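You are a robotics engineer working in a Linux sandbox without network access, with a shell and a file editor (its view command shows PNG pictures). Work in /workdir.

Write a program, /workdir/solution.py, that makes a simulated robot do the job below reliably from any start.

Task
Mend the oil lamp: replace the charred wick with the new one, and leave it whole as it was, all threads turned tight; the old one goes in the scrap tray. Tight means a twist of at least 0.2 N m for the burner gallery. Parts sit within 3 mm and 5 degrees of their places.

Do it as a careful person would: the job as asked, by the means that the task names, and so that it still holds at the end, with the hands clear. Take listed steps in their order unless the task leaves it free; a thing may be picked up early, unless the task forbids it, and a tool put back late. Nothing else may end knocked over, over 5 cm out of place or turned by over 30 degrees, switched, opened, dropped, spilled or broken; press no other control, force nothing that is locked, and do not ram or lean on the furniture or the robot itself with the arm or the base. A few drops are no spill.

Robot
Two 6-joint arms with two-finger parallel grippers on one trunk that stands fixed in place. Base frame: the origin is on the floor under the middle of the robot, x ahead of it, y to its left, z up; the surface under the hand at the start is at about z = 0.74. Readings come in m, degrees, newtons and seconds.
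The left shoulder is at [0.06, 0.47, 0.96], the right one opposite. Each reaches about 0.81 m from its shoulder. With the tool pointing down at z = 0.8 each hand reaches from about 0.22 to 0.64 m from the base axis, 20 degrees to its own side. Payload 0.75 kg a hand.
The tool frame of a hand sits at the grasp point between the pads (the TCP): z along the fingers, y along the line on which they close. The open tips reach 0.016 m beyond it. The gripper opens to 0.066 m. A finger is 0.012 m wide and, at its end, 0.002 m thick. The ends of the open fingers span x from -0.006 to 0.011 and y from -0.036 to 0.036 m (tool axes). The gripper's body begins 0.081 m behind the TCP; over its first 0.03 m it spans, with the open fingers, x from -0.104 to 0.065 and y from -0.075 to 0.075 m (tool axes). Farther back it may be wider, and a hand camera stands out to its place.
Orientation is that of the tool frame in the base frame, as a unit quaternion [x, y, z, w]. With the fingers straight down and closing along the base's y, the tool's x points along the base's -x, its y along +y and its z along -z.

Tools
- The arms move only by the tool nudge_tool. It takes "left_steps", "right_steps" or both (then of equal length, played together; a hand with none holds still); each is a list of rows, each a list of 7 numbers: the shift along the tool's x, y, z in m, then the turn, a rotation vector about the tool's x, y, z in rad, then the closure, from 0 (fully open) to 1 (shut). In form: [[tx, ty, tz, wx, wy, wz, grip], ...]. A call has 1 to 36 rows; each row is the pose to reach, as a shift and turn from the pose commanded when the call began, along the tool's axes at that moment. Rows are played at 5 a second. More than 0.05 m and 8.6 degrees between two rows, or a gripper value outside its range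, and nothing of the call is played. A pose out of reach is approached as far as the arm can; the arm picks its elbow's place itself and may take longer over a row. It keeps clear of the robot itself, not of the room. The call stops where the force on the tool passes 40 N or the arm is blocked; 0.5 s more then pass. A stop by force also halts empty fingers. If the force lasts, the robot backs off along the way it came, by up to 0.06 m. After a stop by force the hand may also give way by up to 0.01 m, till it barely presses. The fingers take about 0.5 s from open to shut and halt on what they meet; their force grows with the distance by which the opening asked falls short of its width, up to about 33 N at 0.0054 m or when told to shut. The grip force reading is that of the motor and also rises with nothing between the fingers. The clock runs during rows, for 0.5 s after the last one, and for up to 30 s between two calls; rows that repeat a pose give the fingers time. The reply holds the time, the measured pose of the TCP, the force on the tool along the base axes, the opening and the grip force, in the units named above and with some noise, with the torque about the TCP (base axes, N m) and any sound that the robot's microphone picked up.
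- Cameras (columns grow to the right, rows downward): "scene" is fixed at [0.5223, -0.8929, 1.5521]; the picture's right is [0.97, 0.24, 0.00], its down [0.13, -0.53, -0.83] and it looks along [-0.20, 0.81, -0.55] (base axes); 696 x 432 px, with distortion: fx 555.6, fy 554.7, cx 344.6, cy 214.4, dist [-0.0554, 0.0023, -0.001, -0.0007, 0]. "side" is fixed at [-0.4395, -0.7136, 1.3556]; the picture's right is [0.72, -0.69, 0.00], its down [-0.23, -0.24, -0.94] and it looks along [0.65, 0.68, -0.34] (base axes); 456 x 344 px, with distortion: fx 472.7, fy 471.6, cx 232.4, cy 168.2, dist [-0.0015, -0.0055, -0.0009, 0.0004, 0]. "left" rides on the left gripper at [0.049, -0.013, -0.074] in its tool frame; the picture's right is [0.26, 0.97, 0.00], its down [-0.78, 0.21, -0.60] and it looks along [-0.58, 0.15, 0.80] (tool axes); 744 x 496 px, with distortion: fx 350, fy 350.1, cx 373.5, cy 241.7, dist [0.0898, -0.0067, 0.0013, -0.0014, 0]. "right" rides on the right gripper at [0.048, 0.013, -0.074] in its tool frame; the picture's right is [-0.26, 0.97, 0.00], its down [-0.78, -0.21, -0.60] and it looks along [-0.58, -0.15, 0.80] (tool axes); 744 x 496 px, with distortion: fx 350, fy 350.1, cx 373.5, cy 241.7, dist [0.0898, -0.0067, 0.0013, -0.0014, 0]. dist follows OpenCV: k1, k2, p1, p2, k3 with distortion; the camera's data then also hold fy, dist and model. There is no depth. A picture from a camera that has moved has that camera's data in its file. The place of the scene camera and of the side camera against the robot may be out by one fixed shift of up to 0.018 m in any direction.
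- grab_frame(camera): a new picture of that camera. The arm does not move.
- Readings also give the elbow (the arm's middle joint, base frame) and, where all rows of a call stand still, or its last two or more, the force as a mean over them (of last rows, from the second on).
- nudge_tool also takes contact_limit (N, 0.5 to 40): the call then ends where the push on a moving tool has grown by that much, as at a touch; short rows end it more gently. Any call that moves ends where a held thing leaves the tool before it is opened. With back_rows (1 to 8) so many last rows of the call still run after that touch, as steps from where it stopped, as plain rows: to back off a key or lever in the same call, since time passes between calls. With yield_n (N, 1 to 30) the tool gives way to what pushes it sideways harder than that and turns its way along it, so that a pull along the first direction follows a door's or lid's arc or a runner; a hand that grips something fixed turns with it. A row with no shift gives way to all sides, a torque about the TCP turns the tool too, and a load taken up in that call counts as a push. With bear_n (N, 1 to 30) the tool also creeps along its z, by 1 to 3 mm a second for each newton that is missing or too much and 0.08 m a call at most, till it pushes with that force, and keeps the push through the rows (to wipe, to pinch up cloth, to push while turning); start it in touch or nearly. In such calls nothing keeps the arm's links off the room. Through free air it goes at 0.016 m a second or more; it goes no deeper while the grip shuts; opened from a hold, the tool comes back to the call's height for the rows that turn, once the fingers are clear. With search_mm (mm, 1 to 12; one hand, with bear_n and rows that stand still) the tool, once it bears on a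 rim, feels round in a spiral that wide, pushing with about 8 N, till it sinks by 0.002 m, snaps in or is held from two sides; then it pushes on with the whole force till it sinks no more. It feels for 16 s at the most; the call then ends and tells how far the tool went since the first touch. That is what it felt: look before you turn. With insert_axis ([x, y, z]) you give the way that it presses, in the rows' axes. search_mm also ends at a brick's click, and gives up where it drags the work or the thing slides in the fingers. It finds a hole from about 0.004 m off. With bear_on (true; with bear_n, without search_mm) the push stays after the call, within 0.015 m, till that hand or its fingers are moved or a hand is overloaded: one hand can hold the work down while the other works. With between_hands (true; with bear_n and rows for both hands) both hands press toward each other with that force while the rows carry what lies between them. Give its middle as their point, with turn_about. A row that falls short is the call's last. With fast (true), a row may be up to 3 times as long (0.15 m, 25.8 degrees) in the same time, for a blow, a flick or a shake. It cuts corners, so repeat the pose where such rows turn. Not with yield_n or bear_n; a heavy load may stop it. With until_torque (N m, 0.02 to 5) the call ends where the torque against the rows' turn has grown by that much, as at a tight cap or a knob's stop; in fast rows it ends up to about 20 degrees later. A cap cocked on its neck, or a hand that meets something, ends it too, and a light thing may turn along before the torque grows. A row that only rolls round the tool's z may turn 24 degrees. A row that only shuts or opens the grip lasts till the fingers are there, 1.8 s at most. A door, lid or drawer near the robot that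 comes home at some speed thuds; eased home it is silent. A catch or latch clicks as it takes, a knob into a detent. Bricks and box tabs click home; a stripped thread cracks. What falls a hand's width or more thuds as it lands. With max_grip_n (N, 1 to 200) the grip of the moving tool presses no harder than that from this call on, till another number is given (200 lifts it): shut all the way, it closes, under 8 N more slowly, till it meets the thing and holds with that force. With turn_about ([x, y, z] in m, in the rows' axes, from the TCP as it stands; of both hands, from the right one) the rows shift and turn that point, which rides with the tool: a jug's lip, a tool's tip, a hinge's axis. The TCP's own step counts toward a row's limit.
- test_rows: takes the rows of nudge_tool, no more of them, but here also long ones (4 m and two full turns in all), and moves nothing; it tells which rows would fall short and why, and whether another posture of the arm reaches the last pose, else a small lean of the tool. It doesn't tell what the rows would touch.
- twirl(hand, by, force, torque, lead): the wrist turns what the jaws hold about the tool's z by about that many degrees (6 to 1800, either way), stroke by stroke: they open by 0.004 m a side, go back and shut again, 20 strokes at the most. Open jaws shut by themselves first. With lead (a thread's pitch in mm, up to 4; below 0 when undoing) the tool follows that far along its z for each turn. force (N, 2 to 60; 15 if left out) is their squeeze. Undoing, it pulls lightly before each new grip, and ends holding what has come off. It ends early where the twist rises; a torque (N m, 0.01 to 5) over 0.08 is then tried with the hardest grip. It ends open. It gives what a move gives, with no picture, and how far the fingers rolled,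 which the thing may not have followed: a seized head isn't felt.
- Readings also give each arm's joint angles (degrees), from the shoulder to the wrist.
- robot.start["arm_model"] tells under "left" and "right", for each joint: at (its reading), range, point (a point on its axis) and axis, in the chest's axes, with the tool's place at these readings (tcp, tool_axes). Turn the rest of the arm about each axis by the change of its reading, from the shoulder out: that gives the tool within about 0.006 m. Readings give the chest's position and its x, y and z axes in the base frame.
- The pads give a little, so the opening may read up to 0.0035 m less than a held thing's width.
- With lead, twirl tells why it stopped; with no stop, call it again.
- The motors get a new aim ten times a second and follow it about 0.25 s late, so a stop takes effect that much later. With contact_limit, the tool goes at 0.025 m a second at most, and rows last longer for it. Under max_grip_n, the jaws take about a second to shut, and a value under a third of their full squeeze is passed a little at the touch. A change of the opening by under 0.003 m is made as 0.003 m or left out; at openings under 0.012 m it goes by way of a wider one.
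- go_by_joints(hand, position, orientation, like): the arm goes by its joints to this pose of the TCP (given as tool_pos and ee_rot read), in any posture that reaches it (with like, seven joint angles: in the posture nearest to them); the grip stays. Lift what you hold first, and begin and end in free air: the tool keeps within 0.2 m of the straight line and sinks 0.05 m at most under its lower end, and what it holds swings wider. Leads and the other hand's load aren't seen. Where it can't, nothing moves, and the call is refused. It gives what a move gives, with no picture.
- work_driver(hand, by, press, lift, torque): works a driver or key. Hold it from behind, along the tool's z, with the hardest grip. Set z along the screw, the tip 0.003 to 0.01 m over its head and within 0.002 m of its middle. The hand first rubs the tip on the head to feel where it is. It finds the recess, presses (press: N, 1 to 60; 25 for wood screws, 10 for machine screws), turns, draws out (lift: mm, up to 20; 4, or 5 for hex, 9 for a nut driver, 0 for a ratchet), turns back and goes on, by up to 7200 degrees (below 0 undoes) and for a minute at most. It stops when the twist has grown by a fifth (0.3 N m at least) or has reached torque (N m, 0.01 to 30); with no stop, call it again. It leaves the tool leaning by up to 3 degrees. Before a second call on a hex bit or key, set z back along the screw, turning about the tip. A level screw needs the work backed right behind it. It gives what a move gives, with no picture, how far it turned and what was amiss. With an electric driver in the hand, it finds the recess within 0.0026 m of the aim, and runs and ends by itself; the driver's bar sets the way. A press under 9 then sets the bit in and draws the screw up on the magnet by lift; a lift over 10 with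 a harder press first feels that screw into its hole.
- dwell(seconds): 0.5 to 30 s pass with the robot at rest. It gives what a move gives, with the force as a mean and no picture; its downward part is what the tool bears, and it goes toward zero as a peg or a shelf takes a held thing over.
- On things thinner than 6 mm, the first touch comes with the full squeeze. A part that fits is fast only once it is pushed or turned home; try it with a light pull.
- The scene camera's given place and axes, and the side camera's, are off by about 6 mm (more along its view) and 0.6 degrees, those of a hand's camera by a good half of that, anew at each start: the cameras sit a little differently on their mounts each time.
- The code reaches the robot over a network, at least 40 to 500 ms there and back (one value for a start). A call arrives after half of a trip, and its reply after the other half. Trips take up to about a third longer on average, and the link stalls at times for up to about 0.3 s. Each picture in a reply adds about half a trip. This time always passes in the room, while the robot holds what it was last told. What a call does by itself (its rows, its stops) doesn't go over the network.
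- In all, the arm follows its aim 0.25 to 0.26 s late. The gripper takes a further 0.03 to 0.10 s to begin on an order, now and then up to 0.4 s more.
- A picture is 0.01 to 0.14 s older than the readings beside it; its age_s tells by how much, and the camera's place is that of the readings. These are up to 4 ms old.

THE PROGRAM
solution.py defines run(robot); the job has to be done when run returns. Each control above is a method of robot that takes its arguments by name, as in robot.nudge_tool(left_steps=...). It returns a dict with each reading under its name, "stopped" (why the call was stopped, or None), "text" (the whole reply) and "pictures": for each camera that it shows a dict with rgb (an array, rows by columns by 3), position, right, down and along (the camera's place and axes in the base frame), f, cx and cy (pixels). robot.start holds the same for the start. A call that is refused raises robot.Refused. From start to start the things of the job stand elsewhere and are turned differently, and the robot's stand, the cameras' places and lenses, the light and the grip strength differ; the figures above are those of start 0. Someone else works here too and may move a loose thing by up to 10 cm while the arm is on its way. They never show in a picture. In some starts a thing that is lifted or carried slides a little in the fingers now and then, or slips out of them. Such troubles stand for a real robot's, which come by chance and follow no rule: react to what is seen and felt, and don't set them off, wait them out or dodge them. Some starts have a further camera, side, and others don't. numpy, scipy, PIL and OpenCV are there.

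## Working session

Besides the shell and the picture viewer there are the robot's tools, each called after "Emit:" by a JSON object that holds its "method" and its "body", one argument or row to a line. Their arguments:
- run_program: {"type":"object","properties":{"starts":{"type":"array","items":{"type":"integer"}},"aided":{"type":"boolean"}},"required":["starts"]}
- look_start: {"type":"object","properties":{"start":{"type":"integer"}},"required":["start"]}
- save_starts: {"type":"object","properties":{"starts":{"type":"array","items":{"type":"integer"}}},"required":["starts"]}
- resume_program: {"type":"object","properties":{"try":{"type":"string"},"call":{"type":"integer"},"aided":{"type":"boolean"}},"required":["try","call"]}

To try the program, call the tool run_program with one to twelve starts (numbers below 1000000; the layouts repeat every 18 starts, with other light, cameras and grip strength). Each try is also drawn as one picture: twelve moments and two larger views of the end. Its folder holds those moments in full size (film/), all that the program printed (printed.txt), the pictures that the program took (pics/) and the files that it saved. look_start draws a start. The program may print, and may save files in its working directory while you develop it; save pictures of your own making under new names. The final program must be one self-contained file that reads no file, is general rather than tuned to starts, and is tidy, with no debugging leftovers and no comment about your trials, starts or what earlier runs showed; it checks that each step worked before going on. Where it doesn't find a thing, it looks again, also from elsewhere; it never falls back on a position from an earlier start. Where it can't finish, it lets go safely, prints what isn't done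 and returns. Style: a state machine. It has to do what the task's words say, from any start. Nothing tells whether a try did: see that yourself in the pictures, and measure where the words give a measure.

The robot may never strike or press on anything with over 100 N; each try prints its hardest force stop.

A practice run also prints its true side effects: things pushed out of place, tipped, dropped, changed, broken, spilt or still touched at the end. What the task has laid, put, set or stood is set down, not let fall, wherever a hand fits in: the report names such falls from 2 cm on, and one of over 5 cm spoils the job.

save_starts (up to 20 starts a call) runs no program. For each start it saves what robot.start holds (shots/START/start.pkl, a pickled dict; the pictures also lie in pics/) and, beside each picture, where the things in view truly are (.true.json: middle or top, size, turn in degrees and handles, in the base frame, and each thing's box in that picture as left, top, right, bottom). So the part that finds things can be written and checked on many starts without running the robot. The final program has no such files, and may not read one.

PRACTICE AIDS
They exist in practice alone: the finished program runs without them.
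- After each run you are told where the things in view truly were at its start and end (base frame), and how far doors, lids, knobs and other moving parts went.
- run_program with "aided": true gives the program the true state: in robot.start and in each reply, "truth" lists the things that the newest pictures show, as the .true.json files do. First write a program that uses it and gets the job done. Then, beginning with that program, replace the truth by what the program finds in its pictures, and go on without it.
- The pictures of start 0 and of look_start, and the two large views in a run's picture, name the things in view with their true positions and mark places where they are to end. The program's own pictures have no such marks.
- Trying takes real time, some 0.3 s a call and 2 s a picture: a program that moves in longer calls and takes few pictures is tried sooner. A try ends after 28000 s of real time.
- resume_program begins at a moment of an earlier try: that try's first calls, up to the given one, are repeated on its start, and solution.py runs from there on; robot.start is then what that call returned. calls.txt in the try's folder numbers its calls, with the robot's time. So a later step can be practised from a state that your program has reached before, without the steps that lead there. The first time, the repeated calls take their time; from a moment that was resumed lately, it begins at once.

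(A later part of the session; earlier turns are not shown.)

```bash
cd /workdir; for r in 016_start2 016_start7; do n=$(grep -m1 "== grasp wick tube" runs/$r/log.txt | awk '{print $1}'); W=175 dev/lg $r $n $((n+34)) | grep -v "cal ok"; grep -m1 WHERE runs/$r/log.txt; done
```

```text
119 229 fit flame spreader q 0.82 d [0.10 -0.38 0.03] axis [-0.02 0.01] rel lamp [-25.23 132.83 0.03] err [1.77 -0.17 0.03] tilt 0
119 229 == choose left lean 0 -> mat
119 229 == grasp wick tube left lean 0 -> mat
120 234 go z 161.6 off [-0.73 0.98 -0.36] 0.48 W [-0.42 0.84 1.01 0.03 0.09 0.01] gap 66.1 
121 234 fit wick tube q 0.73 d [-0.24 -0.02 0.04] axis [0.14 -0.02] rel lamp [-0.24 -0.02 95.04] err [-0.24 -0.02 0.04] tilt 0
123 237 go z 161.3 off [0.19 0.65 -0.20] 0.06 W [1.88 -1.67 -0.14 -0.02 -0.01 -0.01] gap 51.0 
124 239 go z 149.1 off [-0.11 -0.59 0.87] 0.21 W [0.49 -0.39 1.68 0.14 0.09 0.02] gap 51.0 
125 241 go z 135.9 off [0.64 -0.65 0.74] 0.02 W [0.38 -0.61 1.46 0.15 0.09 0.01] gap 51.0 
126 243 go z 122.6 off [0.85 0.30 0.57] 0.01 W [0.59 -0.51 1.53 0.12 0.07 -0.02] gap 51.0 
126 243 lower -> False
127 244 go z 120.9 off [-0.17 0.37 -0.16] 0.19 W [1.48 -1.34 1.09 0.06 0.12 -0.01] gap 51.0 
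128 246 shut gap 33.6 grip 22.5 W [1.62 -1.19 3.68 0.07 0.08 0.03]
128 246 == lift wick tube left lean 0 -> mat
129 247 go z 119.9 off [0.00 0.00 0.00] 0.00 W [1.80 -0.10 -0.80 -0.02 0.04 0.04] gap 33.6 
130 248 go z 124.0 off [-0.04 0.06 0.08] 0.19 W [-0.23 -0.15 -3.03 -0.14 -0.04 -0.03] gap 33.6 
131 251 go z 173.0 off [0.21 -0.41 1.16] 0.40 W [-0.24 0.08 -2.95 -0.09 -0.11 -0.02] gap 33.6 
132 251 fit wick tube q 0.52 d [0.10 0.22 1.99] axis [-0.87 0.72] rel lamp [0.55 0.91 150.48] in tool [1.60 0.22 22.84] err [-0.45 -0.09 2.48] tilt 0
132 251 fit wick tube q 0.51 d [0.08 0.19 2.18] axis [-0.96 0.93] rel lamp [0.53 0.88 150.66] in tool [1.59 0.19 22.65] err [-0.47 -0.12 2.66] tilt 0
132 251 fit wick tube q 0.51 d [0.07 0.20 2.23] axis [-0.96 0.94] rel lamp [0.52 0.89 150.71] in tool [1.60 0.19 22.61] err [-0.48 -0.11 2.71] tilt 0
132 251 fit wick tube q 0.50 d [-0.60 0.77 2.48] axis [-1.01 1.56] rel lamp [0.41 0.80 151.01] in tool [1.59 0.05 22.30] err [-0.59 -0.20 3.01] tilt 0
132 251 fit wick tube q 0.42 d [0.56 -0.28 1.39] axis [1.21 -1.44] rel lamp [0.43 1.08 149.87] in tool [1.81 0.25 23.45] err [-0.57 0.08 1.87] tilt 0
132 251 fit wick tube q 0.48 d [1.78 -2.35 -0.77] axis [-4.05 6.36] rel lamp [3.56 -3.21 147.91] in tool [-3.47 -0.18 25.45] err [2.56 -4.21 -0.09] tilt 0
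132 251 fit wick tube q 0.43 d [0.46 -1.03 0.45] axis [5.80 -5.25] rel lamp [-0.43 1.23 148.98] in tool [2.48 -0.31 24.33] err [-1.43 0.23 0.98] tilt 0
132 251 fit wick tube q 0.43 d [6.26 -2.75 -3.79] axis [-9.51 8.64] rel lamp [8.97 -4.71 145.18] in tool [-8.11 2.95 28.22] err [7.97 -5.71 -2.82] tilt 0
132 251 fit wick tube q 0.35 d [1.55 -1.14 0.32] axis [7.31 -8.57] rel lamp [-0.29 2.23 149.04] in tool [3.16 0.44 24.27] err [-1.29 1.23 1.04] tilt 0
132 251 fit wick tube q 0.42 d [10.34 -6.73 -6.68] axis [-16.30 15.66] rel lamp [14.14 -9.96 142.82] in tool [-15.44 3.46 30.65] err [13.14 -10.96 -5.18] tilt 0
132 251 fit wick tube q 0.35 d [2.14 -0.37 1.34] axis [8.95 -14.12] rel lamp [-0.81 4.30 150.45] in tool [5.06 1.40 22.84] err [-1.81 3.30 2.45] tilt 0
132 251 == set_down wick tube left lean 0 -> mat
133 258 go z 45.8 off [-2.56 0.26 -2.06] 0.25 W [0.64 -0.67 1.73 0.11 0.07 0.02] gap 33.6 
134 258 fit wick tube q 0.81 d [0.26 -0.62 -2.73] axis [-0.23 -0.69] rel lamp [-100.98 136.27 20.28] in tool [0.96 0.52 25.56] err [2.02 1.27 0.28] tilt 1
134 258 fit wick tube q 0.79 d [0.29 -0.61 -2.74] axis [-0.27 -0.74] rel lamp [-100.96 136.28 20.27] in tool [0.97 0.54 25.57] err [2.04 1.28 0.27] tilt 1
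135 261 go z 29.1 off [-1.28 0.14 -1.48] 0.50 W [-0.28 -0.12 1.67 0.14 0.09 -0.03] gap 33.6 
136 262 go z 26.9 off [0.61 0.14 -0.06] 0.14 W [0.09 -0.16 1.48 0.04 0.10 0.01] gap 33.6 
137 264 go z 25.3 off [0.57 0.30 0.41] 0.26 W [0.28 -0.04 1.57 0.08 0.10 0.03] gap 33.6 
138 265 go z 24.8 off [0.42 0.21 2.02] 0.04 W [-3.39 2.93 11.60 0.08 -0.03 -0.03] gap 33.6 
138 265 lower -> True
139 266 go z 24.8 off [0.05 -0.05 -0.08] 0.05 W [-1.00 0.70 -0.40 -0.03 0.00 -0.01] gap 33.6 
141 270 go z 58.2 off [0.44 0.59 -1.76] 0.12 W [-0.36 0.36 -3.04 -0.11 -0.10 -0.04] gap 47.6 
143 271 fit wick tube q 0.84 d [1.03 0.92 -0.32] axis [-0.03 -0.17] rel lamp [-99.18 135.10 -0.32] err [1.82 1.10 -0.32] tilt 0
143 271 == choose left lean 0 -> mat
143 271 == grasp charred wick left lean 36 -> scrap tray
144 276 go z 165.6 off [-0.32 -0.59 3.99] 0.62 W [0.75 -0.27 2.03 0.12 0.11 0.04] gap 65.8 
145 276 fit charred wick q 0.21 d [-1.20 0.95 0.14] axis [0.06 0.08] rel lamp [-1.20 0.95 92.14] err [55.80 -78.05 105.14] tilt 99
147 279 go z 162.1 off [-0.19 -0.11 0.49] 0.15 W [-0.24 0.15 1.87 0.14 0.10 -0.03] gap 45.8 
148 280 go z 161.9 off [-0.10 0.42 -0.27] 0.16 W [0.83 -1.31 -1.21 -0.06 0.00 0.01] gap 45.8 
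149 282 go z 151.0 off [0.31 1.08 1.24] 0.23 W [0.50 -0.50 2.08 0.14 0.12 0.02] gap 45.8 
150 284 go z 138.5 off [0.24 0.34 0.76] 0.36 W [0.93 0.03 1.86 0.07 0.13 0.00] gap 45.8 
151 286 go z 125.2 off [-0.39 -0.11 -0.42] 0.19 W [0.70 -0.36 2.04 0.08 0.08 0.02] gap 45.8 
151 286 lower -> False
152 288 shut gap 21.5 grip 22.1 W [-0.82 0.46 4.84 0.20 0.11 0.04]
152 288 !! Trouble('the charred wick is not in the fingers')
153 288 WHERE [('new wick', 287, -9, 772, 0), ('wick tube', 259, 259, 767, 0), ('flame spreader', 333, 258, 768, 0), ('lamp chimney', 408, 391, 822, 0), ('burner gallery', 408
153 288 == recover charred wick left lean 36 -> scrap tray
153   288   WHERE [('new wick', 287, -9, 772, 0), ('wick tube', 259, 259, 767, 0), ('flame spreader', 333, 258, 768, 0), ('lamp chimney', 408, 391, 822, 0), ('burner gallery', 408, 257, 768, 0), ('charred wick', 303, 204, 769, 99), ('oil lamp', 360, 125, 816, 0), ('scrap tray', 390, -125, 761, 0)]
124 235 fit flame spreader q 0.83 d [0.04 0.10 0.19] axis [-0.01 0.01] rel lamp [-24.73 131.32 0.19] err [1.27 -0.68 0.19] tilt 0
124 235 == choose left lean 0 -> mat
124 235 == grasp wick tube left lean 0 -> mat
125 240 go z 163.7 off [0.30 -1.68 1.67] 0.24 W [0.51 -0.72 1.80 0.10 0.07 0.01] gap 66.1 
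126 240 fit wick tube q 0.75 d [0.18 -0.16 0.18] axis [0.15 -0.02] rel lamp [0.18 -0.16 95.18] err [0.18 -0.16 0.18] tilt 0
128 243 go z 162.5 off [-0.21 0.16 0.51] 0.14 W [-3.76 3.94 -0.55 -0.05 -0.11 0.00] gap 50.9 
129 245 go z 149.6 off [0.05 -0.30 0.50] 0.05 W [0.26 -0.71 1.82 0.10 0.08 0.01] gap 50.9 
130 247 go z 136.6 off [0.05 1.79 1.01] 0.31 W [0.51 -0.90 1.53 0.06 0.10 0.03] gap 50.9 
131 249 go z 121.7 off [0.42 0.75 -0.48] 0.27 W [1.23 -0.61 1.55 0.12 0.04 0.00] gap 50.9 
131 249 lower -> False
132 251 shut gap 33.4 grip 30.9 W [1.35 -0.53 5.98 0.08 0.22 -0.03]
132 251 == lift wick tube left lean 0 -> mat
133 252 go z 121.2 off [-0.44 0.09 0.13] 0.09 W [-0.90 1.10 -1.70 -0.09 -0.06 0.02] gap 33.4 
134 254 go z 126.9 off [0.38 0.01 1.76] 0.06 W [0.14 -0.31 -2.99 -0.07 -0.08 -0.01] gap 33.4 
135 256 go z 173.8 off [-0.41 -0.13 0.77] 0.13 W [0.39 0.27 -2.88 -0.06 -0.05 0.00] gap 33.4 
136 256 fit wick tube q 0.59 d [-0.27 -0.05 0.02] axis [-0.21 0.13] rel lamp [0.65 0.53 148.16] in tool [2.40 -0.24 25.86] err [-0.35 -0.47 1.16] tilt 0
136 256 fit wick tube q 0.57 d [-0.30 -0.04 0.13] axis [-0.22 0.19] rel lamp [0.63 0.54 148.26] in tool [2.43 -0.25 25.75] err [-0.37 -0.46 1.26] tilt 0
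136 256 == set_down wick tube left lean 0 -> mat
137 261 go z 49.4 off [-1.47 1.30 -1.45] 0.53 W [0.36 -1.04 1.75 0.06 0.05 0.03] gap 33.4 
138 261 fit wick tube q 0.58 d [-0.04 0.05 0.05] axis [-0.20 -0.44] rel lamp [-99.94 136.19 23.75] in tool [2.44 -0.30 25.81] err [1.06 1.19 0.75] tilt 1
138 261 fit wick tube q 0.59 d [-0.05 0.06 0.09] axis [-0.19 -0.43] rel lamp [-99.94 136.20 23.79] in tool [2.45 -0.31 25.77] err [1.06 1.20 0.79] tilt 1
139 263 go z 31.2 off [0.26 -0.02 0.40] 0.07 W [0.68 -0.68 1.83 0.12 0.03 -0.01] gap 33.4 
140 265 go z 29.0 off [-0.38 0.14 0.23] 0.13 W [-0.04 0.96 4.70 0.02 0.03 0.04] gap 33.4 
141 266 go z 28.9 off [-0.36 0.16 2.53] 0.05 W [-2.41 3.13 15.89 0.17 0.16 -0.03] gap 33.4 
141 266 lower -> True
142 267 go z 28.9 off [-0.04 0.05 0.01] 0.16 W [-2.80 1.60 0.90 -0.04 -0.05 -0.03] gap 33.4 
144 271 go z 63.6 off [0.92 -0.62 -0.65] 0.35 W [-0.56 0.11 -3.04 -0.05 -0.04 -0.02] gap 47.5 
146 272 fit wick tube q 0.49 d [0.86 -0.99 0.72] axis [-0.15 -0.37] rel lamp [-99.85 133.39 0.72] err [1.15 0.39 -2.28] tilt 0
146 272 == choose left lean 0 -> mat
146 272 == grasp charred wick left lean 36 -> scrap tray
147 277 go z 163.5 off [0.47 0.98 1.88] 0.32 W [0.42 -0.40 1.98 0.11 0.08 0.04] gap 65.4 
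148 277 fit charred wick q 0.20 d [-0.70 0.81 -0.23] axis [0.08 -0.04] rel lamp [-0.70 0.81 91.77] err [100.30 -132.19 91.77] tilt 0
150 280 go z 161.2 off [-0.50 0.39 -0.54] 0.31 W [1.47 -1.11 -0.83 -0.06 -0.01 0.03] gap 45.6 
151 282 go z 161.2 off [-1.03 -0.84 -0.43] 0.22 W [-0.93 0.46 0.12 0.08 -0.02 -0.02] gap 45.6 
152 283 go z 161.4 off [-0.81 0.15 -0.22] 0.02 W [-1.66 2.12 -0.03 -0.08 -0.04 0.01] gap 45.6 
153 284 go z 161.6 off [-0.57 -0.05 -0.02] 0.02 W [-1.56 2.12 -0.06 0.00 0.01 -0.01] gap 45.6 
154 286 go z 150.1 off [-0.68 -0.01 0.43] 0.22 W [0.59 -0.35 2.10 0.05 0.10 -0.02] gap 45.6 
155 288 go z 137.1 off [0.76 1.16 -0.51] 0.25 W [0.59 -0.68 2.42 0.09 0.03 0.03] gap 45.6 
156 290 go z 125.1 off [-0.23 0.85 -0.52] 0.21 W [0.22 -0.71 1.87 0.06 0.03 0.05] gap 45.6 
156 290 lower -> False
157 291 go z 125.7 off [0.47 0.11 0.55] 0.17 W [-0.05 0.33 -0.89 0.08 0.05 -0.03] gap 45.6 
158 293 shut gap 21.3 grip 31.1 W [-0.82 0.68 -0.46 0.06 0.05 0.02]
158 293 !! Trouble('the charred wick is not in the fingers')
159   293   WHERE [('new wick', 395, 1, 772, 0), ('wick tube', 259, 258, 770, 0), ('flame spreader', 334, 257, 768, 0), ('lamp chimney', 408, 392, 822, 0), ('burner gallery', 409, 257, 768, 0), ('charred wick', 259, 258, 772, 0), ('oil lamp', 360, 125, 816, 0), ('scrap tray', 390, -125, 761, 0)]
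```

```bash
cd /workdir && ls && wc -l src/*.py && cat src/a_geom.py
```

```text
build.sh
dev
ls_true.py
old
pics
runs
shots
solution.py
src
start0
  241 src/a_geom.py
  332 src/b_vision.py
  265 src/c_arm.py
  239 src/d_bench.py
  460 src/e_job.py
 1537 total
"""Mend the oil lamp: take it apart, swap the charred wick for the new one, put it together."""
from enum import Enum, auto
from functools import cached_property

import cv2
import numpy as np
from scipy.linalg import block_diag
from scipy.spatial import cKDTree
from scipy.spatial.transform import Rotation

MM = 0.001
DEG = np.pi / 180
UP = np.array([0.0, 0.0, 1.0])
TABLE_Z = 0.74
MAT_Z = TABLE_Z + 12 * MM
MAT_HALF = np.array([142.0, 322.0]) * MM      # the blue mat inside the board's wooden border
TRAY_SIZE = np.array([90.0, 110.0]) * MM
TRAY_FLOOR = 4 * MM
BACKDROP_HEIGHT = 0.26                        # of the leaflet, which leans away behind the board
STAND_CORNER = np.array([0.195, 0.845])       # the upper front edge of the robot's own stand: x, z


class Trouble(Exception):
    """A step did not work."""


# ---------------------------------------------------------------- geometry

def rot(vector):
    return cv2.Rodrigues(np.asarray(vector, float))[0]


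def rotvec(matrix):
    return Rotation.from_matrix(matrix).as_rotvec()


def unit(v):
    return v / (np.linalg.norm(v, axis=-1, keepdims=True) + 1e-12)


def lattice(*axes):
    return np.stack(np.meshgrid(*axes, indexing="ij"), -1).reshape(-1, len(axes))


def bearing(vector):
    return np.arctan2(vector[1], vector[0])


def ahead(heading):
    return np.array([np.cos(heading), np.sin(heading), 0.0])


def apart(a, b):
    """The level distance between places."""
    return np.linalg.norm((a - b)[..., :2], axis=-1)


def turn_between(a, b):
    """The shortest rotation vector that takes direction a to direction b."""
    axis = np.cross(a, b)
    return unit(axis) * np.arctan2(np.linalg.norm(axis), a @ b)


class Pose:
    def __init__(self, p=(0, 0, 0), R=None):
        self.p = np.array(p, float)
        self.R = np.eye(3) if R is None else np.array(R, float)

    def __matmul__(self, other):
        return Pose(self.p + self.R @ other.p, self.R @ other.R)

    def inv(self):
        return Pose(-self.R.T @ self.p, self.R.T)

    def apply(self, points):
        return points @ self.R.T + self.p

    def shifted(self, shift):
        return Pose(self.p + shift, self.R)

    def raised(self, height):
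        return self.shifted(UP * height)

    def plus(self, step):
        """Shifted by step[:3] and turned about its own origin by step[3:]."""
        return Pose(self.p + step[:3], rot(step[3:]) @ self.R)

    def minus(self, other):
        return np.r_[self.p - other.p, rotvec(self.R @ other.R.T)]

    def turned_about(self, point, turn):
        R = rot(turn)
        return Pose(point + R @ (self.p - point), R @ self.R)

    @property
    def tilt(self):
        return np.arccos(np.clip(self.R[2, 2], -1, 1))


def tool_down(heading, lean=0.0):
    """Tool axes with the camera looking along heading and the fingers leaning that way."""
    return rot(UP * heading) @ rot([0, -lean, 0]) @ np.diag([-1.0, 1.0, -1.0])


class Edges:
    """Points on visible edges, with the direction along the edge and the outward one."""

    def __init__(self, at, along, out):
        self.at, self.along, self.out = at, along, out

    def __len__(self):
        return len(self.at)

    def __getitem__(self, keep):
        return Edges(self.at[keep], self.along[keep], self.out[keep])

    @staticmethod
    def join(sets):
        return Edges(*(np.vstack([getattr(e, k) for e in sets]) for k in ("at", "along", "out")))

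    def placed(self, pose):
        return Edges(pose.apply(self.at), self.along @ pose.R.T, self.out @ pose.R.T)


def line_edges(start, end, out, step):
    start, end = np.array(start, float), np.array(end, float)
    count = int(np.linalg.norm(end - start) / step)
    return Edges(np.linspace(start, end, count + 2)[1:-1], np.tile(unit(end - start), (count, 1)),
                 np.tile(np.array(out, float), (count, 1)))


def swept(flat, angles):
    """Points or directions given as (radius, height), turned round the z axis."""
    flat = np.broadcast_to(flat, (len(angles), 2))
    return np.c_[flat[:, 0] * np.cos(angles), flat[:, 0] * np.sin(angles), flat[:, 1]]


def circle_edges(radius, height, step):
    angles = np.linspace(0, 2 * np.pi, int(2 * np.pi * radius / step), endpoint=False)
    return Edges(swept([radius, height], angles), swept([1, 0], angles + np.pi / 2), swept([1, 0], angles))


class Shape:
    """A turned part. Its profile lists (radius, height) in mm, anticlockwise round the material.

    Its edges in a picture are the rims, given like the profile, and the outline of the sides listed."""
    CELL = 0.1 * MM

    def __init__(self, profile, rims=(), sides=(), clear=False):
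        self.profile, self.rims, self.sides = np.array(profile, float) * MM, np.array(rims, float) * MM, sides
        self.radius, self.height = self.profile.max(0)
        cells = np.round(self.profile / self.CELL).astype(np.int32) + [0, 10]
        cells[self.profile[:, 0] == 0, 0] = -10
        solid = np.zeros((cells[:, 1].max() + 10, cells[:, 0].max() + 10), np.uint8)
        self.solid = solid if clear else cv2.erode(cv2.fillPoly(solid, [cells], 1), np.ones((3, 3)))

    def hides(self, points, eye):
        """Which points the part hides from the eye, both given in the part's own frame."""
        ray, to_middle = unit(eye - points), UP * self.height / 2 - points
        middle = np.sum(to_middle * ray, 1)
        bound = np.hypot(self.radius, self.height / 2)
        near = np.sum(to_middle ** 2, 1) - middle ** 2 < bound ** 2
        points, ray, middle = points[near], ray[near], middle[near]
        first = np.maximum(middle - bound, 0.7 * MM)
        reach = first[:, None] + np.maximum(middle + bound - first, 0)[:, None] * np.linspace(0, 1, 80) ** 1.4
        way = points[:, None] + ray[:, None] * reach[..., None]
        row = np.clip(way[..., 2] / self.CELL + 10.5, 0, self.solid.shape[0] - 1).astype(int)
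        col = np.minimum(np.hypot(way[..., 0], way[..., 1]) / self.CELL + 0.5, self.solid.shape[1] - 1).astype(int)
        near[near] = self.solid[row, col].any(1)
        return near

    def edges(self, eye, step):
        found = [circle_edges(radius, height, step) for radius, height in self.rims]
        along = unit(np.roll(self.profile, -1, 0) - self.profile)
        normal = np.c_[along[:, 1], -along[:, 0]]
        for i in self.sides:
            start, end = self.profile[i], self.profile[i + 1]
            flat = start + along[i] * np.arange(step / 2, np.linalg.norm(end - start), step)[:, None]
            cosine = (flat[:, 0] + normal[i, 1] * (flat[:, 1] - eye[2]) / normal[i, 0]) / np.hypot(*eye[:2])
            flat, spread = flat[abs(cosine) < 1], np.arccos(cosine[abs(cosine) < 1])
            for angles in (bearing(eye) + spread, bearing(eye) - spread):
                found.append(Edges(swept(flat, angles), swept(along[i], angles), swept(normal[i], angles)))
            if i - 1 in self.sides and along[i] @ normal[i - 1] < 0:
                rim = circle_edges(*start, step)
                before, after = (rim.out * n[0] + UP * n[1] for n in (normal[i - 1], normal[i]))
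                facing = [np.sum(n * (eye - rim.at), 1) > 0 for n in (before, after)]
                found.append(Edges(rim.at, rim.along, before + after)[facing[0] != facing[1]])
        edges = Edges.join(found)
        return edges[~self.hides(edges.at, eye)]


LAMP = Shape([(0, 3.4), (54.6, 3.4), (54.6, 4.2), (36, 18), (44, 23), (54.7, 39.4), (55.8, 41.7), (56.3, 44.3),
              (56.2, 47), (55.4, 49.5), (50.8, 59.3), (49.6, 61.2), (47.9, 62.6), (45.8, 63.6), (23, 70.2),
              (22, 92), (10.6, 92), (10.6, 128), (0, 128)], rims=[(54.6, 3.4)], sides=range(1, 14))
CENTRE_TUBE = Shape([(9.5, 0), (10.6, 0), (10.6, 36), (9.5, 36)], rims=[(9.5, 36), (10.6, 36)])
WICK = Shape([(11.6, 0), (20, 0), (20, 3), (14.3, 3), (14.3, 40), (11.6, 40)],
             rims=[(14.3, 40), (11.6, 40), (20, 3)], sides=[3])
TUBE = Shape([(15.3, 0), (21, 0), (21, 2), (17, 2), (17, 31), (15.3, 31)],
             rims=[(17, 31), (15.3, 31), (21, 2), (15.3, 0)], sides=[3])
SPREADER = Shape([(0, 0), (7.3, 0), (8.5, 14), (10.5, 14), (10.5, 30.5), (16, 30.5), (16, 32.5), (0, 32.5)],
                 rims=[(16, 32.5), (16, 30.5), (7.3, 0)], sides=[1, 3])
GALLERY = Shape([(22.5, 0), (28.5, 0), (28.5, 30), (26.5, 30), (26.5, 17), (18.5, 17), (18.5, 13), (22.5, 13)],
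                rims=[(18.5, 17), (18.5, 13), (26.5, 17)])
CHIMNEY = Shape([(0, 0), (25, 0), (25.4, 12), (27.6, 24), (28.7, 34), (29, 42), (28.6, 49), (27.2, 56), (21.2, 80),
                 (19.5, 89), (18.5, 102), (18, 140), (0, 140)], rims=[(18, 140), (16.1, 140)], sides=range(1, 11), clear=True)


def mat_edges(step):
    """Where the wooden border meets the mat, in the mat's frame; outward is away from the wood."""
    corners = np.c_[MAT_HALF * [[-1, -1], [1, -1], [1, 1], [-1, 1]], np.zeros(4)]
    return Edges.join([line_edges(a, b, np.cross(UP, unit(b - a)), step)
                       for a, b in zip(corners, np.roll(corners, -1, 0))])


def finger_corners(gap, side, length):
    """A finger's outline in the tool frame: up the far edge, across the tip, back along the near edge."""
    far = np.array([-1.8 * MM, side * gap / 2, 16.4 * MM])
    near = far + [9.75 * MM, 0, 0]
    outer = near + [0, side * 2.45 * MM, 0]
    return np.array([far + length * np.array([-0.357, side * 0.098, -1]), far, near, outer,
                     outer + length * np.array([0.207, side * 0.415, -1])])


def finger_edges(gap, length):
    sets = []
    for side in (-1, 1):
        c = finger_corners(gap, side, length)
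        sets += [line_edges(c[0], c[1], (-1, -side, 0), 1.5 * MM), line_edges(c[1], c[2], (0, -side, 0.3), 0.7 * MM),
                 line_edges(c[3], c[4], (1, 0, 0), 1.5 * MM)]
    return Edges.join(sets)



def gripper_hull(gap):
    """Points on the outside of the fingers, the camera and the gripper's body, in the tool frame."""
    fingers = [np.linspace(c[i], c[j], 7) for c in (finger_corners(gap, side, 70 * MM) for side in (-1, 1))
               for i, j in ((1, 0), (3, 4))]
    camera = lattice([28, 47, 66, 85], [-40, -20, 0, 20, 40], [-55]) * MM
    body = lattice(np.linspace(-104, 65, 10), np.linspace(-75, 75, 9), [-81]) * MM
    back = lattice([-110, 85], np.linspace(-80, 80, 9), [-115, -150]) * MM
    return np.vstack(fingers + [camera, body, back])
```

```bash
cd /workdir && cat src/e_job.py
```

```text
# ---------------------------------------------------------------- the job

class State(Enum):
    SURVEY = auto()
    CHOOSE = auto()
    SEARCH = auto()
    GRASP = auto()
    UNSCREW = auto()
    LIFT = auto()
    SET_DOWN = auto()
    INSERT = auto()
    TIGHTEN = auto()
    RECOVER = auto()
    FINISH = auto()


class Job:
    """The state machine. Each state is the method of that name, which returns the next state."""
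    MOST_TROUBLES = 3
    LEANS = np.array([0, 10, 20, 28, 36]) * DEG
    ROLL_LIMIT = 140 * DEG
    THREAD_LENGTH, PITCH = 4 * MM, 2 * MM
    TIGHT = 0.36        # N m as read at the wrist

    def __init__(self, robot):
        self.robot = robot
        self.hands = [Hand(robot, "left"), Hand(robot, "right")]
        self.bench = Bench(self.hands)
        self.hand, self.calibrated = self.hands[0], []
        self.part = self.origin = self.goal = None      # what is being moved, what it rested on, what it is to rest on
        self.lean = 0.0
        self.threaded = self.tight = True

    def run(self):
        state, troubles = State.SURVEY, 0
        while state is not State.FINISH and troubles <= self.MOST_TROUBLES:
            try:
                state = getattr(self, state.name.lower())()
            except (Trouble, self.robot.Refused) as trouble:
                print("%s: %s" % (state.name.lower(), trouble))
                state, troubles = State.RECOVER, troubles + 1
        self.finish()

    # ----- getting about

    def travel(self, goal):
        way = self.bench.route(self.hand, goal)
        if way is None:
            raise Trouble("no clear way for the %s hand" % self.hand.name)
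        self.hand.move(*way)

    def draw_up(self):
        """Go straight up until the hand, and what it holds, is clear of everything."""
        hand, bench = self.hand, self.bench
        poses = [hand.pose.raised(lift) for lift in np.arange(0.03, 0.2, 0.01)]
        poses = [pose for pose in poses if hand.reaches(pose, 15 * DEG)] or [hand.pose]
        hand.move(next((pose for pose in poses if bench.clearance([pose], hand.gap, bench.load(hand)) > 15 * MM),
                       poses[-1]), speed=0.04, learn=False)

    def aside(self, hand, forward=0.24, inward=0.05, heading=0.0):
        """A pose above everything on the bench, given from the hand's shoulder."""
        side = -np.sign(hand.chain.shoulder[1])
        return Pose(hand.chain.shoulder * [1, 1, 0] + [forward, side * inward, MAT_Z + 0.32], tool_down(side * heading))

    def view(self, aim, turn, back, height, lean=0.0):
        """Go to face a place from that far back, or farther if need be; tells whether there is such a pose."""
        hand = self.hand
        heading = hand.azimuth(aim) + turn
        for extra in lattice(np.arange(0, 0.3, 0.05), [0, 0.06]):
            place = aim * [1, 1, 0] - (back + extra[0]) * ahead(heading - turn / 2) + UP * (MAT_Z + height + extra[1])
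            pose = Pose(place, tool_down(heading, lean))
            if self.bench.clearance([pose], hand.gap, self.bench.load(hand)) > 25 * MM and hand.reaches(pose):
                way = self.bench.route(hand, pose)
                if way:
                    hand.move(*way)
                    return True
        return False

    def use(self, hand):
        """Make this the working hand: the other one goes aside, and this one learns its errors."""
        if hand is not self.hand:
            self.travel(self.aside(self.hand))
            self.hand = hand
        if hand not in self.calibrated:
            self.calibrate()
            self.calibrated.append(hand)

    def calibrate(self):
        """Look at the lamp from several sides, fitting all pictures so far after each one."""
        hand, bench = self.hand, self.bench
        pictures, prior = self.find_board()
        for turn, back, height, lean in ((-25, 0.15, 0.22, 0), (25, 0.14, 0.14, 12), (-50, 0.1, 0.2, 0), (0, 0.1, 0.3, 0)):
            if self.view(bench.lamp.pose.p, turn * DEG, back, height, lean * DEG):
                picture = hand.snapshot()
                if not self.calibrated:
                    bench.centre_mat(pictures + [picture])
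                if bench.calibrate(hand, pictures + [picture], True, prior):
                    pictures.append(picture)
        if len(pictures) < 3:
            raise Trouble("the %s camera does not make out the lamp" % hand.name)

    def find_board(self):
        """Look from one side after another until the mat and the lamp are made out.

        Gives that picture in a list, and what the filter held before it."""
        hand, bench = self.hand, self.bench
        for forward, inward, heading in ((0.24, 0.17, 60), (0.22, 0.3, 35), (0.2, 0.1, 35), (0.22, 0.36, 75), (0.2, 0.25, 5)):
            hand.move(self.aside(hand, forward, inward, heading * DEG))
            picture = hand.snapshot()
            if not self.calibrated:
                mat = find_mat([picture])
                lamp = mat and find_lamp(picture, mat)
                if not lamp:
                    continue
                bench.adopt(np.r_[mat.p[:2], 0, lamp.p[:2], bench.state[5:]])
            prior = bench.state, bench.cov
            if bench.calibrate(hand, [picture], rough=True):
                return [picture], prior
        raise Trouble("the lamp is not found")

    def find(self, thing):
        """Look for a thing where it last was, then round there, then all over the board."""
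        bench = self.bench
        aims = [bench.mat.pose.apply(np.array([0, y, 0])) for y in (-0.2, -0.1, 0.1, 0.2, -0.28, 0.28, 0)]
        if thing.offset:
            aims = [thing.pose.p + shift for shift in ([0, 0, 0], [0.07, 0, 0], [-0.07, 0, 0])] + aims
        for turn in (0, 35, -35):
            for aim in aims:
                if self.view(aim, turn * DEG, 0.04, 0.22) and bench.spot(thing, bench.look(self.hand)):
                    return
        raise Trouble("the %s is not found" % thing.name)

    # ----- planning

    def rise(self, part, foot):
        """How far a part has to go straight up from this place before it can be carried."""
        if apart(foot, self.bench.lamp.pose.p) > 10 * MM:
            return 0.08
        return max([LAMP.height] + [other.seat + other.shape.height for other in self.bench.stack()
                                    if other is not part]) + 15 * MM - part.seat

    def way_to_carry(self, part, *feet):
        """The hand and the lean of its fingers that can hold the part at all these places, or None."""
        leans = self.LEANS[:1] if part is self.bench.gallery else self.LEANS
        ways = [(hand, lean) for lean in leans for hand in self.hands]
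        for hand, lean in sorted(ways, key=lambda way: way[1] + 9 * DEG * (way[0] is not self.hand)):
            if all(self.bench.stance(hand, part, part.held(lean), foot, self.rise(part, foot)) for foot in feet):
                return hand, lean
        return None

    def end_of(self, part):
        """What the part is to rest on in the end, and where its foot then is."""
        if part is self.bench.old_wick:
            return self.bench.tray, self.bench.tray.pose.p + UP * TRAY_FLOOR
        return self.bench.lamp, self.bench.lamp.pose.p + UP * part.seat

    def missing(self):
        """The parts that are not yet as they should be, in the order in which they go to their ends."""
        return [part for part in self.bench.parts
                if part.on is not self.end_of(part)[0] or part is self.bench.gallery and not self.tight]

    def free_place(self):
        """A place on the mat for the held part, out of the way, from which it can be taken to its end."""
        bench, part = self.bench, self.part
        feet = bench.mat.pose.apply(lattice(*(np.arange(-half + 0.035, half - 0.035, 0.015) for half in MAT_HALF), [0]))
        room = np.min([apart(feet, other.pose.p) - other.bulk[0, 0] for other in bench.known([part])], 0) - part.bulk[0, 0]
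        if part is bench.old_wick:
            cost = np.max([apart(feet, hand.chain.shoulder) for hand in self.hands], 0)
        else:
            side = np.sign(self.hand.chain.shoulder[1])
            wanted = bench.lamp.pose.p + [0.045, side * (0.27 if part is bench.chimney else 0.13), 0]
            cost = abs(feet - wanted) @ [0.3, 1, 0]
        cost += 2 * np.maximum(30 * MM - room, 0)
        for foot in [feet[i] for i in np.argsort(cost) if room[i] > 20 * MM][:150]:
            if (bench.stance(self.hand, part, part.offset, foot, self.rise(part, foot))
                    and self.way_to_carry(part, foot, self.end_of(part)[1])):
                return foot
        raise Trouble("no place to put down the " + part.name)

    # ----- handling

    def holds(self):
        return self.hand.closure == 1 and abs(self.hand.gap - self.part.width) < 3.5 * MM

    def check_hold(self):
        """Make sure that the part is still in the fingers, and see how it sits there."""
        if not self.holds():
            raise Trouble("the %s has left the fingers" % self.part.name)
        picture = self.bench.look(self.hand)
        if not self.bench.measure_held(self.part, picture):
            print("the %s is hard to make out in the fingers" % self.part.name)
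        return picture

    def hover_height(self):
        """How far over its grasp the hand's fingertips are clear of the part and of what it sits among."""
        part = self.part
        top = max(other.pose.p[2] + other.shape.height for other in (self.bench.stack() if part.on is self.bench.lamp else [part]))
        return top + 22 * MM - part.pose.p[2] - part.grip

    def release(self, on, foot):
        """Let go of the part, which stands at this place, draw back and see that it stands there."""
        hand, part = self.hand, self.part
        hand.relax()
        hand.open(part.width + 14 * MM)
        part.put(on, Pose(foot))
        hand.move(hand.pose.raised(self.hover_height()), speed=0.05)
        hand.open()
        return self.bench.measure(part, self.bench.look(hand), (1.5, 1.5, 1.5 if on is self.bench.lamp else 0.3))

    def regrip(self, roll, height):
        """Take the gallery, whose foot is at that height in the lamp, anew with the wrist at this roll."""
        hand, bench, part = self.hand, self.bench, self.part
        hand.relax()
        hand.open()
        part.on, part.offset = bench.lamp, Pose(UP * height)
        hand.twist(roll - hand.roll)
        bench.doubt_lamp(1.5 * MM)
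        bench.look(hand)
        hand.settle(Pose(part.pose.p, rot(UP * hand.heading)) @ part.held(0).inv(), within=0.7 * MM)
        hand.shut()
        if not self.holds():
            raise Trouble("the gallery is not in the fingers")
        part.put(hand, Pose(part.pose.p, rot(UP * hand.heading)))

    def press(self, force=7.0):
        """Bear down on the held part, so that the lamp does not turn with it."""
        self.hand.follow([self.hand.pose], push=force)

    def comes_up(self):
        """Whether the held part follows a short pull; if not, it is let down again."""
        hand = self.hand
        hand.relax()
        start = hand.pose
        hand.move(start.raised(4 * MM), speed=0.02, learn=False)
        if hand.pose.p[2] - start.p[2] > 1.8 * MM and hand.wrench[2] > -8:
            return True
        hand.move(start, speed=0.02, learn=False)
        self.bench.doubt_lamp(2 * MM)
        return False

    # ----- the states

    def survey(self):
        self.hands[1].move(self.aside(self.hands[1]))
        self.use(self.hands[0])
        picture = self.bench.look(self.hand)
        for thing in (self.bench.tray, self.bench.new_wick):
            if not self.bench.spot(thing, picture):
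                self.find(thing)
        return State.CHOOSE

    def choose(self):
        """Decide from where the parts are which one to move next, where to, and with which hand."""
        bench, missing = self.bench, self.missing()
        if not missing:
            return State.FINISH
        in_the_way = [part for part in bench.stack() if bench.parts.index(part) > bench.parts.index(missing[0])]
        self.part = part = in_the_way[-1] if in_the_way else missing[0]
        self.goal, foot = self.end_of(part)
        way = None if in_the_way else self.way_to_carry(part, part.pose.p, foot)
        if way is None:
            self.goal, way = bench.mat, self.way_to_carry(part, part.pose.p)
        if way is None:
            raise Trouble("neither hand can take the " + part.name)
        self.use(way[0])
        self.lean = way[1]
        return State.GRASP

    def search(self):
        """Look for the part: in the lamp if it was last there or over it, else on the board."""
        bench, part = self.bench, self.part
        if apart(part.pose.p, bench.lamp.pose.p) < 40 * MM:
            part.on, part.offset = bench.lamp, Pose(UP * part.seat)
            for turn in (0, 30, -30):
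                if (self.view(part.pose.p, turn * DEG, 0.02, part.seat + part.shape.height + 0.04)
                        and bench.measure(part, bench.look(self.hand), (1.5, 1.5, 2))):
                    return State.CHOOSE
            part.put(bench.mat, bench.lamp.pose)
        self.find(part)
        return State.CHOOSE

    def grasp(self):
        hand, bench, part = self.hand, self.bench, self.part
        for approach in range(2):
            grasp = bench.stance(hand, part, part.held(self.lean), part.pose.p, self.rise(part, part.pose.p))
            if grasp is None:
                return State.CHOOSE
            if approach == 0:
                self.travel(grasp.raised(self.hover_height()))
                before, picture = part.pose, bench.look(hand)
                seen = bench.measure(part, picture, (1, 1, 0.5) if part.on is bench.lamp else (3, 3, 0.3))
                if not seen and part.on is not bench.lamp:
                    return State.CHOOSE if bench.spot(part, picture) else State.SEARCH
                if apart(before.p, part.pose.p) > 10 * MM:
                    return State.CHOOSE
        hand.open(part.width + 18 * MM)
        hand.settle(grasp.raised(self.hover_height()), within=0.8 * MM)
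        if hand.lower(grasp.raised(1 * MM), 15 * MM):
            raise Trouble("the fingers met something beside the " + part.name)
        hand.settle(grasp, within=0.8 * MM, tries=2)
        standing = Pose(part.pose.p, rot(UP * hand.heading))
        hand.shut()
        if not self.holds():
            raise Trouble("the %s is not in the fingers" % part.name)
        self.origin = part.on
        part.put(hand, standing)
        part.offset.p[1] = 0
        if part is bench.gallery and self.origin is bench.lamp:
            return State.TIGHTEN if self.goal is bench.lamp else State.UNSCREW if self.threaded else State.LIFT
        return State.LIFT

    def unscrew(self):
        hand, part = self.hand, self.part
        needed, turned = 2 * np.pi * self.THREAD_LENGTH / self.PITCH + 110 * DEG, 0.0
        self.tight = False
        for _ in range(8):
            self.press()
            if turned == 0:
                for step in (5 * DEG, 10 * DEG, 10 * DEG):
                    hand.twist(step)
                    turned += step
            stroke = min(self.ROLL_LIMIT - hand.roll, max(needed - turned, self.ROLL_LIMIT))
            hand.twist(stroke)
            turned += stroke
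            if turned > needed - 10 * DEG and self.comes_up():
                self.threaded = False
                part.put(hand, Pose(self.bench.lamp.pose.p + UP * (part.seat + self.THREAD_LENGTH + 4 * MM), rot(UP * hand.heading)))
                return State.LIFT
            self.regrip(-self.ROLL_LIMIT, part.seat + min(turned / (2 * np.pi) * self.PITCH, self.THREAD_LENGTH))
        raise Trouble("the gallery does not come off its thread")

    def lift(self):
        hand, bench, part = self.hand, self.bench, self.part
        rise = self.rise(part, part.pose.p) if self.origin is bench.lamp else 15 * MM
        top = hand.pose.raised(rise)
        if self.origin is bench.lamp and not self.comes_up():
            raise Trouble("the %s sticks in the lamp" % part.name)
        hand.move(top, speed=0.05)
        bench.doubt_lamp(1 * MM)
        if abs(hand.roll) > 90 * DEG:
            hand.twist(-hand.roll)
        self.check_hold()
        return State.INSERT if self.goal is bench.lamp else State.SET_DOWN

    def set_down(self):
        hand, bench, part = self.hand, self.bench, self.part
        foot = self.free_place() if self.goal is bench.mat else self.end_of(part)[1]
        for approach in range(2):
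            pose = bench.stance(hand, part, part.offset, foot, self.rise(part, foot))
            if pose is None:
                self.goal = bench.mat
                return State.SET_DOWN
            if approach == 0:
                self.travel(pose.raised(25 * MM))
                picture = self.check_hold()
                if self.goal is bench.tray and not bench.tray_surrounds(foot, picture):
                    self.find(bench.tray)
                    return State.SET_DOWN
        hand.move(pose.raised(5 * MM), speed=0.05)
        if not hand.lower(pose.raised(-9 * MM), 2.5 * MM):
            raise Trouble("nothing bears the " + part.name)
        if not self.release(self.goal, np.r_[part.pose.p[:2], foot[2]]):
            return State.SEARCH
        return State.CHOOSE

    def insert(self):
        """Lower the part onto the lamp. Where it catches, lift it a little, look, and try again close by."""
        hand, bench, part = self.hand, self.bench, self.part
        guide = {bench.tube: bench.new_wick, bench.gallery: bench.tube}.get(part, bench.lamp)
        rest = part.seat + self.THREAD_LENGTH * (part is bench.gallery)
        pose = bench.stance(hand, part, part.offset, self.end_of(part)[1], self.rise(part, bench.lamp.pose.p))
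        if pose is None:
            self.goal = bench.mat
            return State.SET_DOWN
        axes = rot(UP * bearing((pose @ part.offset).R[:, 0]))

        def holding_at(height, shift=0.0):
            centre = (guide if height > part.entry - 6 * MM else bench.lamp).pose.p
            return Pose(np.r_[centre[:2], MAT_Z + height] + shift, axes) @ part.offset.inv()

        self.travel(holding_at(part.seat + self.rise(part, bench.lamp.pose.p)))
        self.check_hold()
        if hand.lower(holding_at(part.entry + 4 * MM), 10 * MM):
            hand.move(hand.pose.raised(4 * MM), speed=0.03, learn=False)
        for attempt in range(12):
            self.check_hold()
            height = part.pose.p[2] - MAT_Z
            shift = 0.5 * MM * np.sqrt(max(attempt - 1, 0)) * ahead(2.4 * attempt)
            hand.settle(holding_at(height, shift), part.offset.p, tries=6 if height > part.entry else 2)
            caught = (height > part.entry - 3 * MM and hand.lower(hand.pose.raised(part.entry - 4 * MM - height), 4.5 * MM)
                      or hand.lower(holding_at(rest + 3 * MM), 7 * MM) or hand.lower(holding_at(rest - 8 * MM), 3 * MM))
            bench.doubt_lamp(0.7 * MM)
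            if caught:
                self.check_hold()
                if part.pose.p[2] - MAT_Z < rest + 2 * MM:
                    break
            hand.move(hand.pose.raised(4 * MM), speed=0.03, learn=False)
        else:
            raise Trouble("the %s does not go into its place" % part.name)
        if part is bench.gallery:
            return State.TIGHTEN
        self.release(bench.lamp, self.end_of(part)[1])
        return State.CHOOSE

    def tighten(self):
        hand, bench, part = self.hand, self.bench, self.part
        self.threaded, turned = True, 0.0
        for _ in range(8):
            self.press(4.0)
            before = hand.roll
            ran = hand.twist(-self.ROLL_LIMIT - hand.roll, until_torque=0.15)
            turned += before - hand.roll
            if not ran:
                self.press()
                while hand.wrench[5] < self.TIGHT and hand.roll > -self.ROLL_LIMIT - 25 * DEG:
                    hand.twist(-2 * DEG)
                if hand.wrench[5] >= self.TIGHT:
                    self.tight = True
                    break
            self.regrip(self.ROLL_LIMIT, part.seat + max(self.THREAD_LENGTH - turned / (2 * np.pi) * self.PITCH, 0))
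        else:
            raise Trouble("the gallery does not get tight")
        hand.relax()
        hand.open()
        hand.twist(-hand.roll)
        bench.doubt_lamp(1.5 * MM)
        self.release(bench.lamp, self.end_of(part)[1])
        return State.CHOOSE

    def recover(self):
        """Get the hand clear. A part that is still held is put down unless it is seated; any other is looked for."""
        hand, bench, part = self.hand, self.bench, self.part
        if part is None:
            return State.SURVEY
        if part.on is hand:
            seated = np.linalg.norm(part.pose.p - bench.lamp.pose.raised(part.seat).p) < self.THREAD_LENGTH + 2 * MM
            if hand.gap > 8 * MM and not seated:
                self.draw_up()
                self.goal = bench.mat
                return State.SET_DOWN
            part.put(bench.mat, Pose(np.r_[part.pose.p[:2], MAT_Z]))
        hand.relax()
        hand.open(max(hand.gap, part.width + 14 * MM))
        self.draw_up()
        hand.open()
        return State.SEARCH

    def finish(self):
        hand = self.hand
        hand.open()
        self.draw_up()
        self.travel(self.aside(hand))
        for part in self.missing():
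            print("not done: the %s is not in its place" % part.name)


def run(robot):
    Job(robot).run()
```

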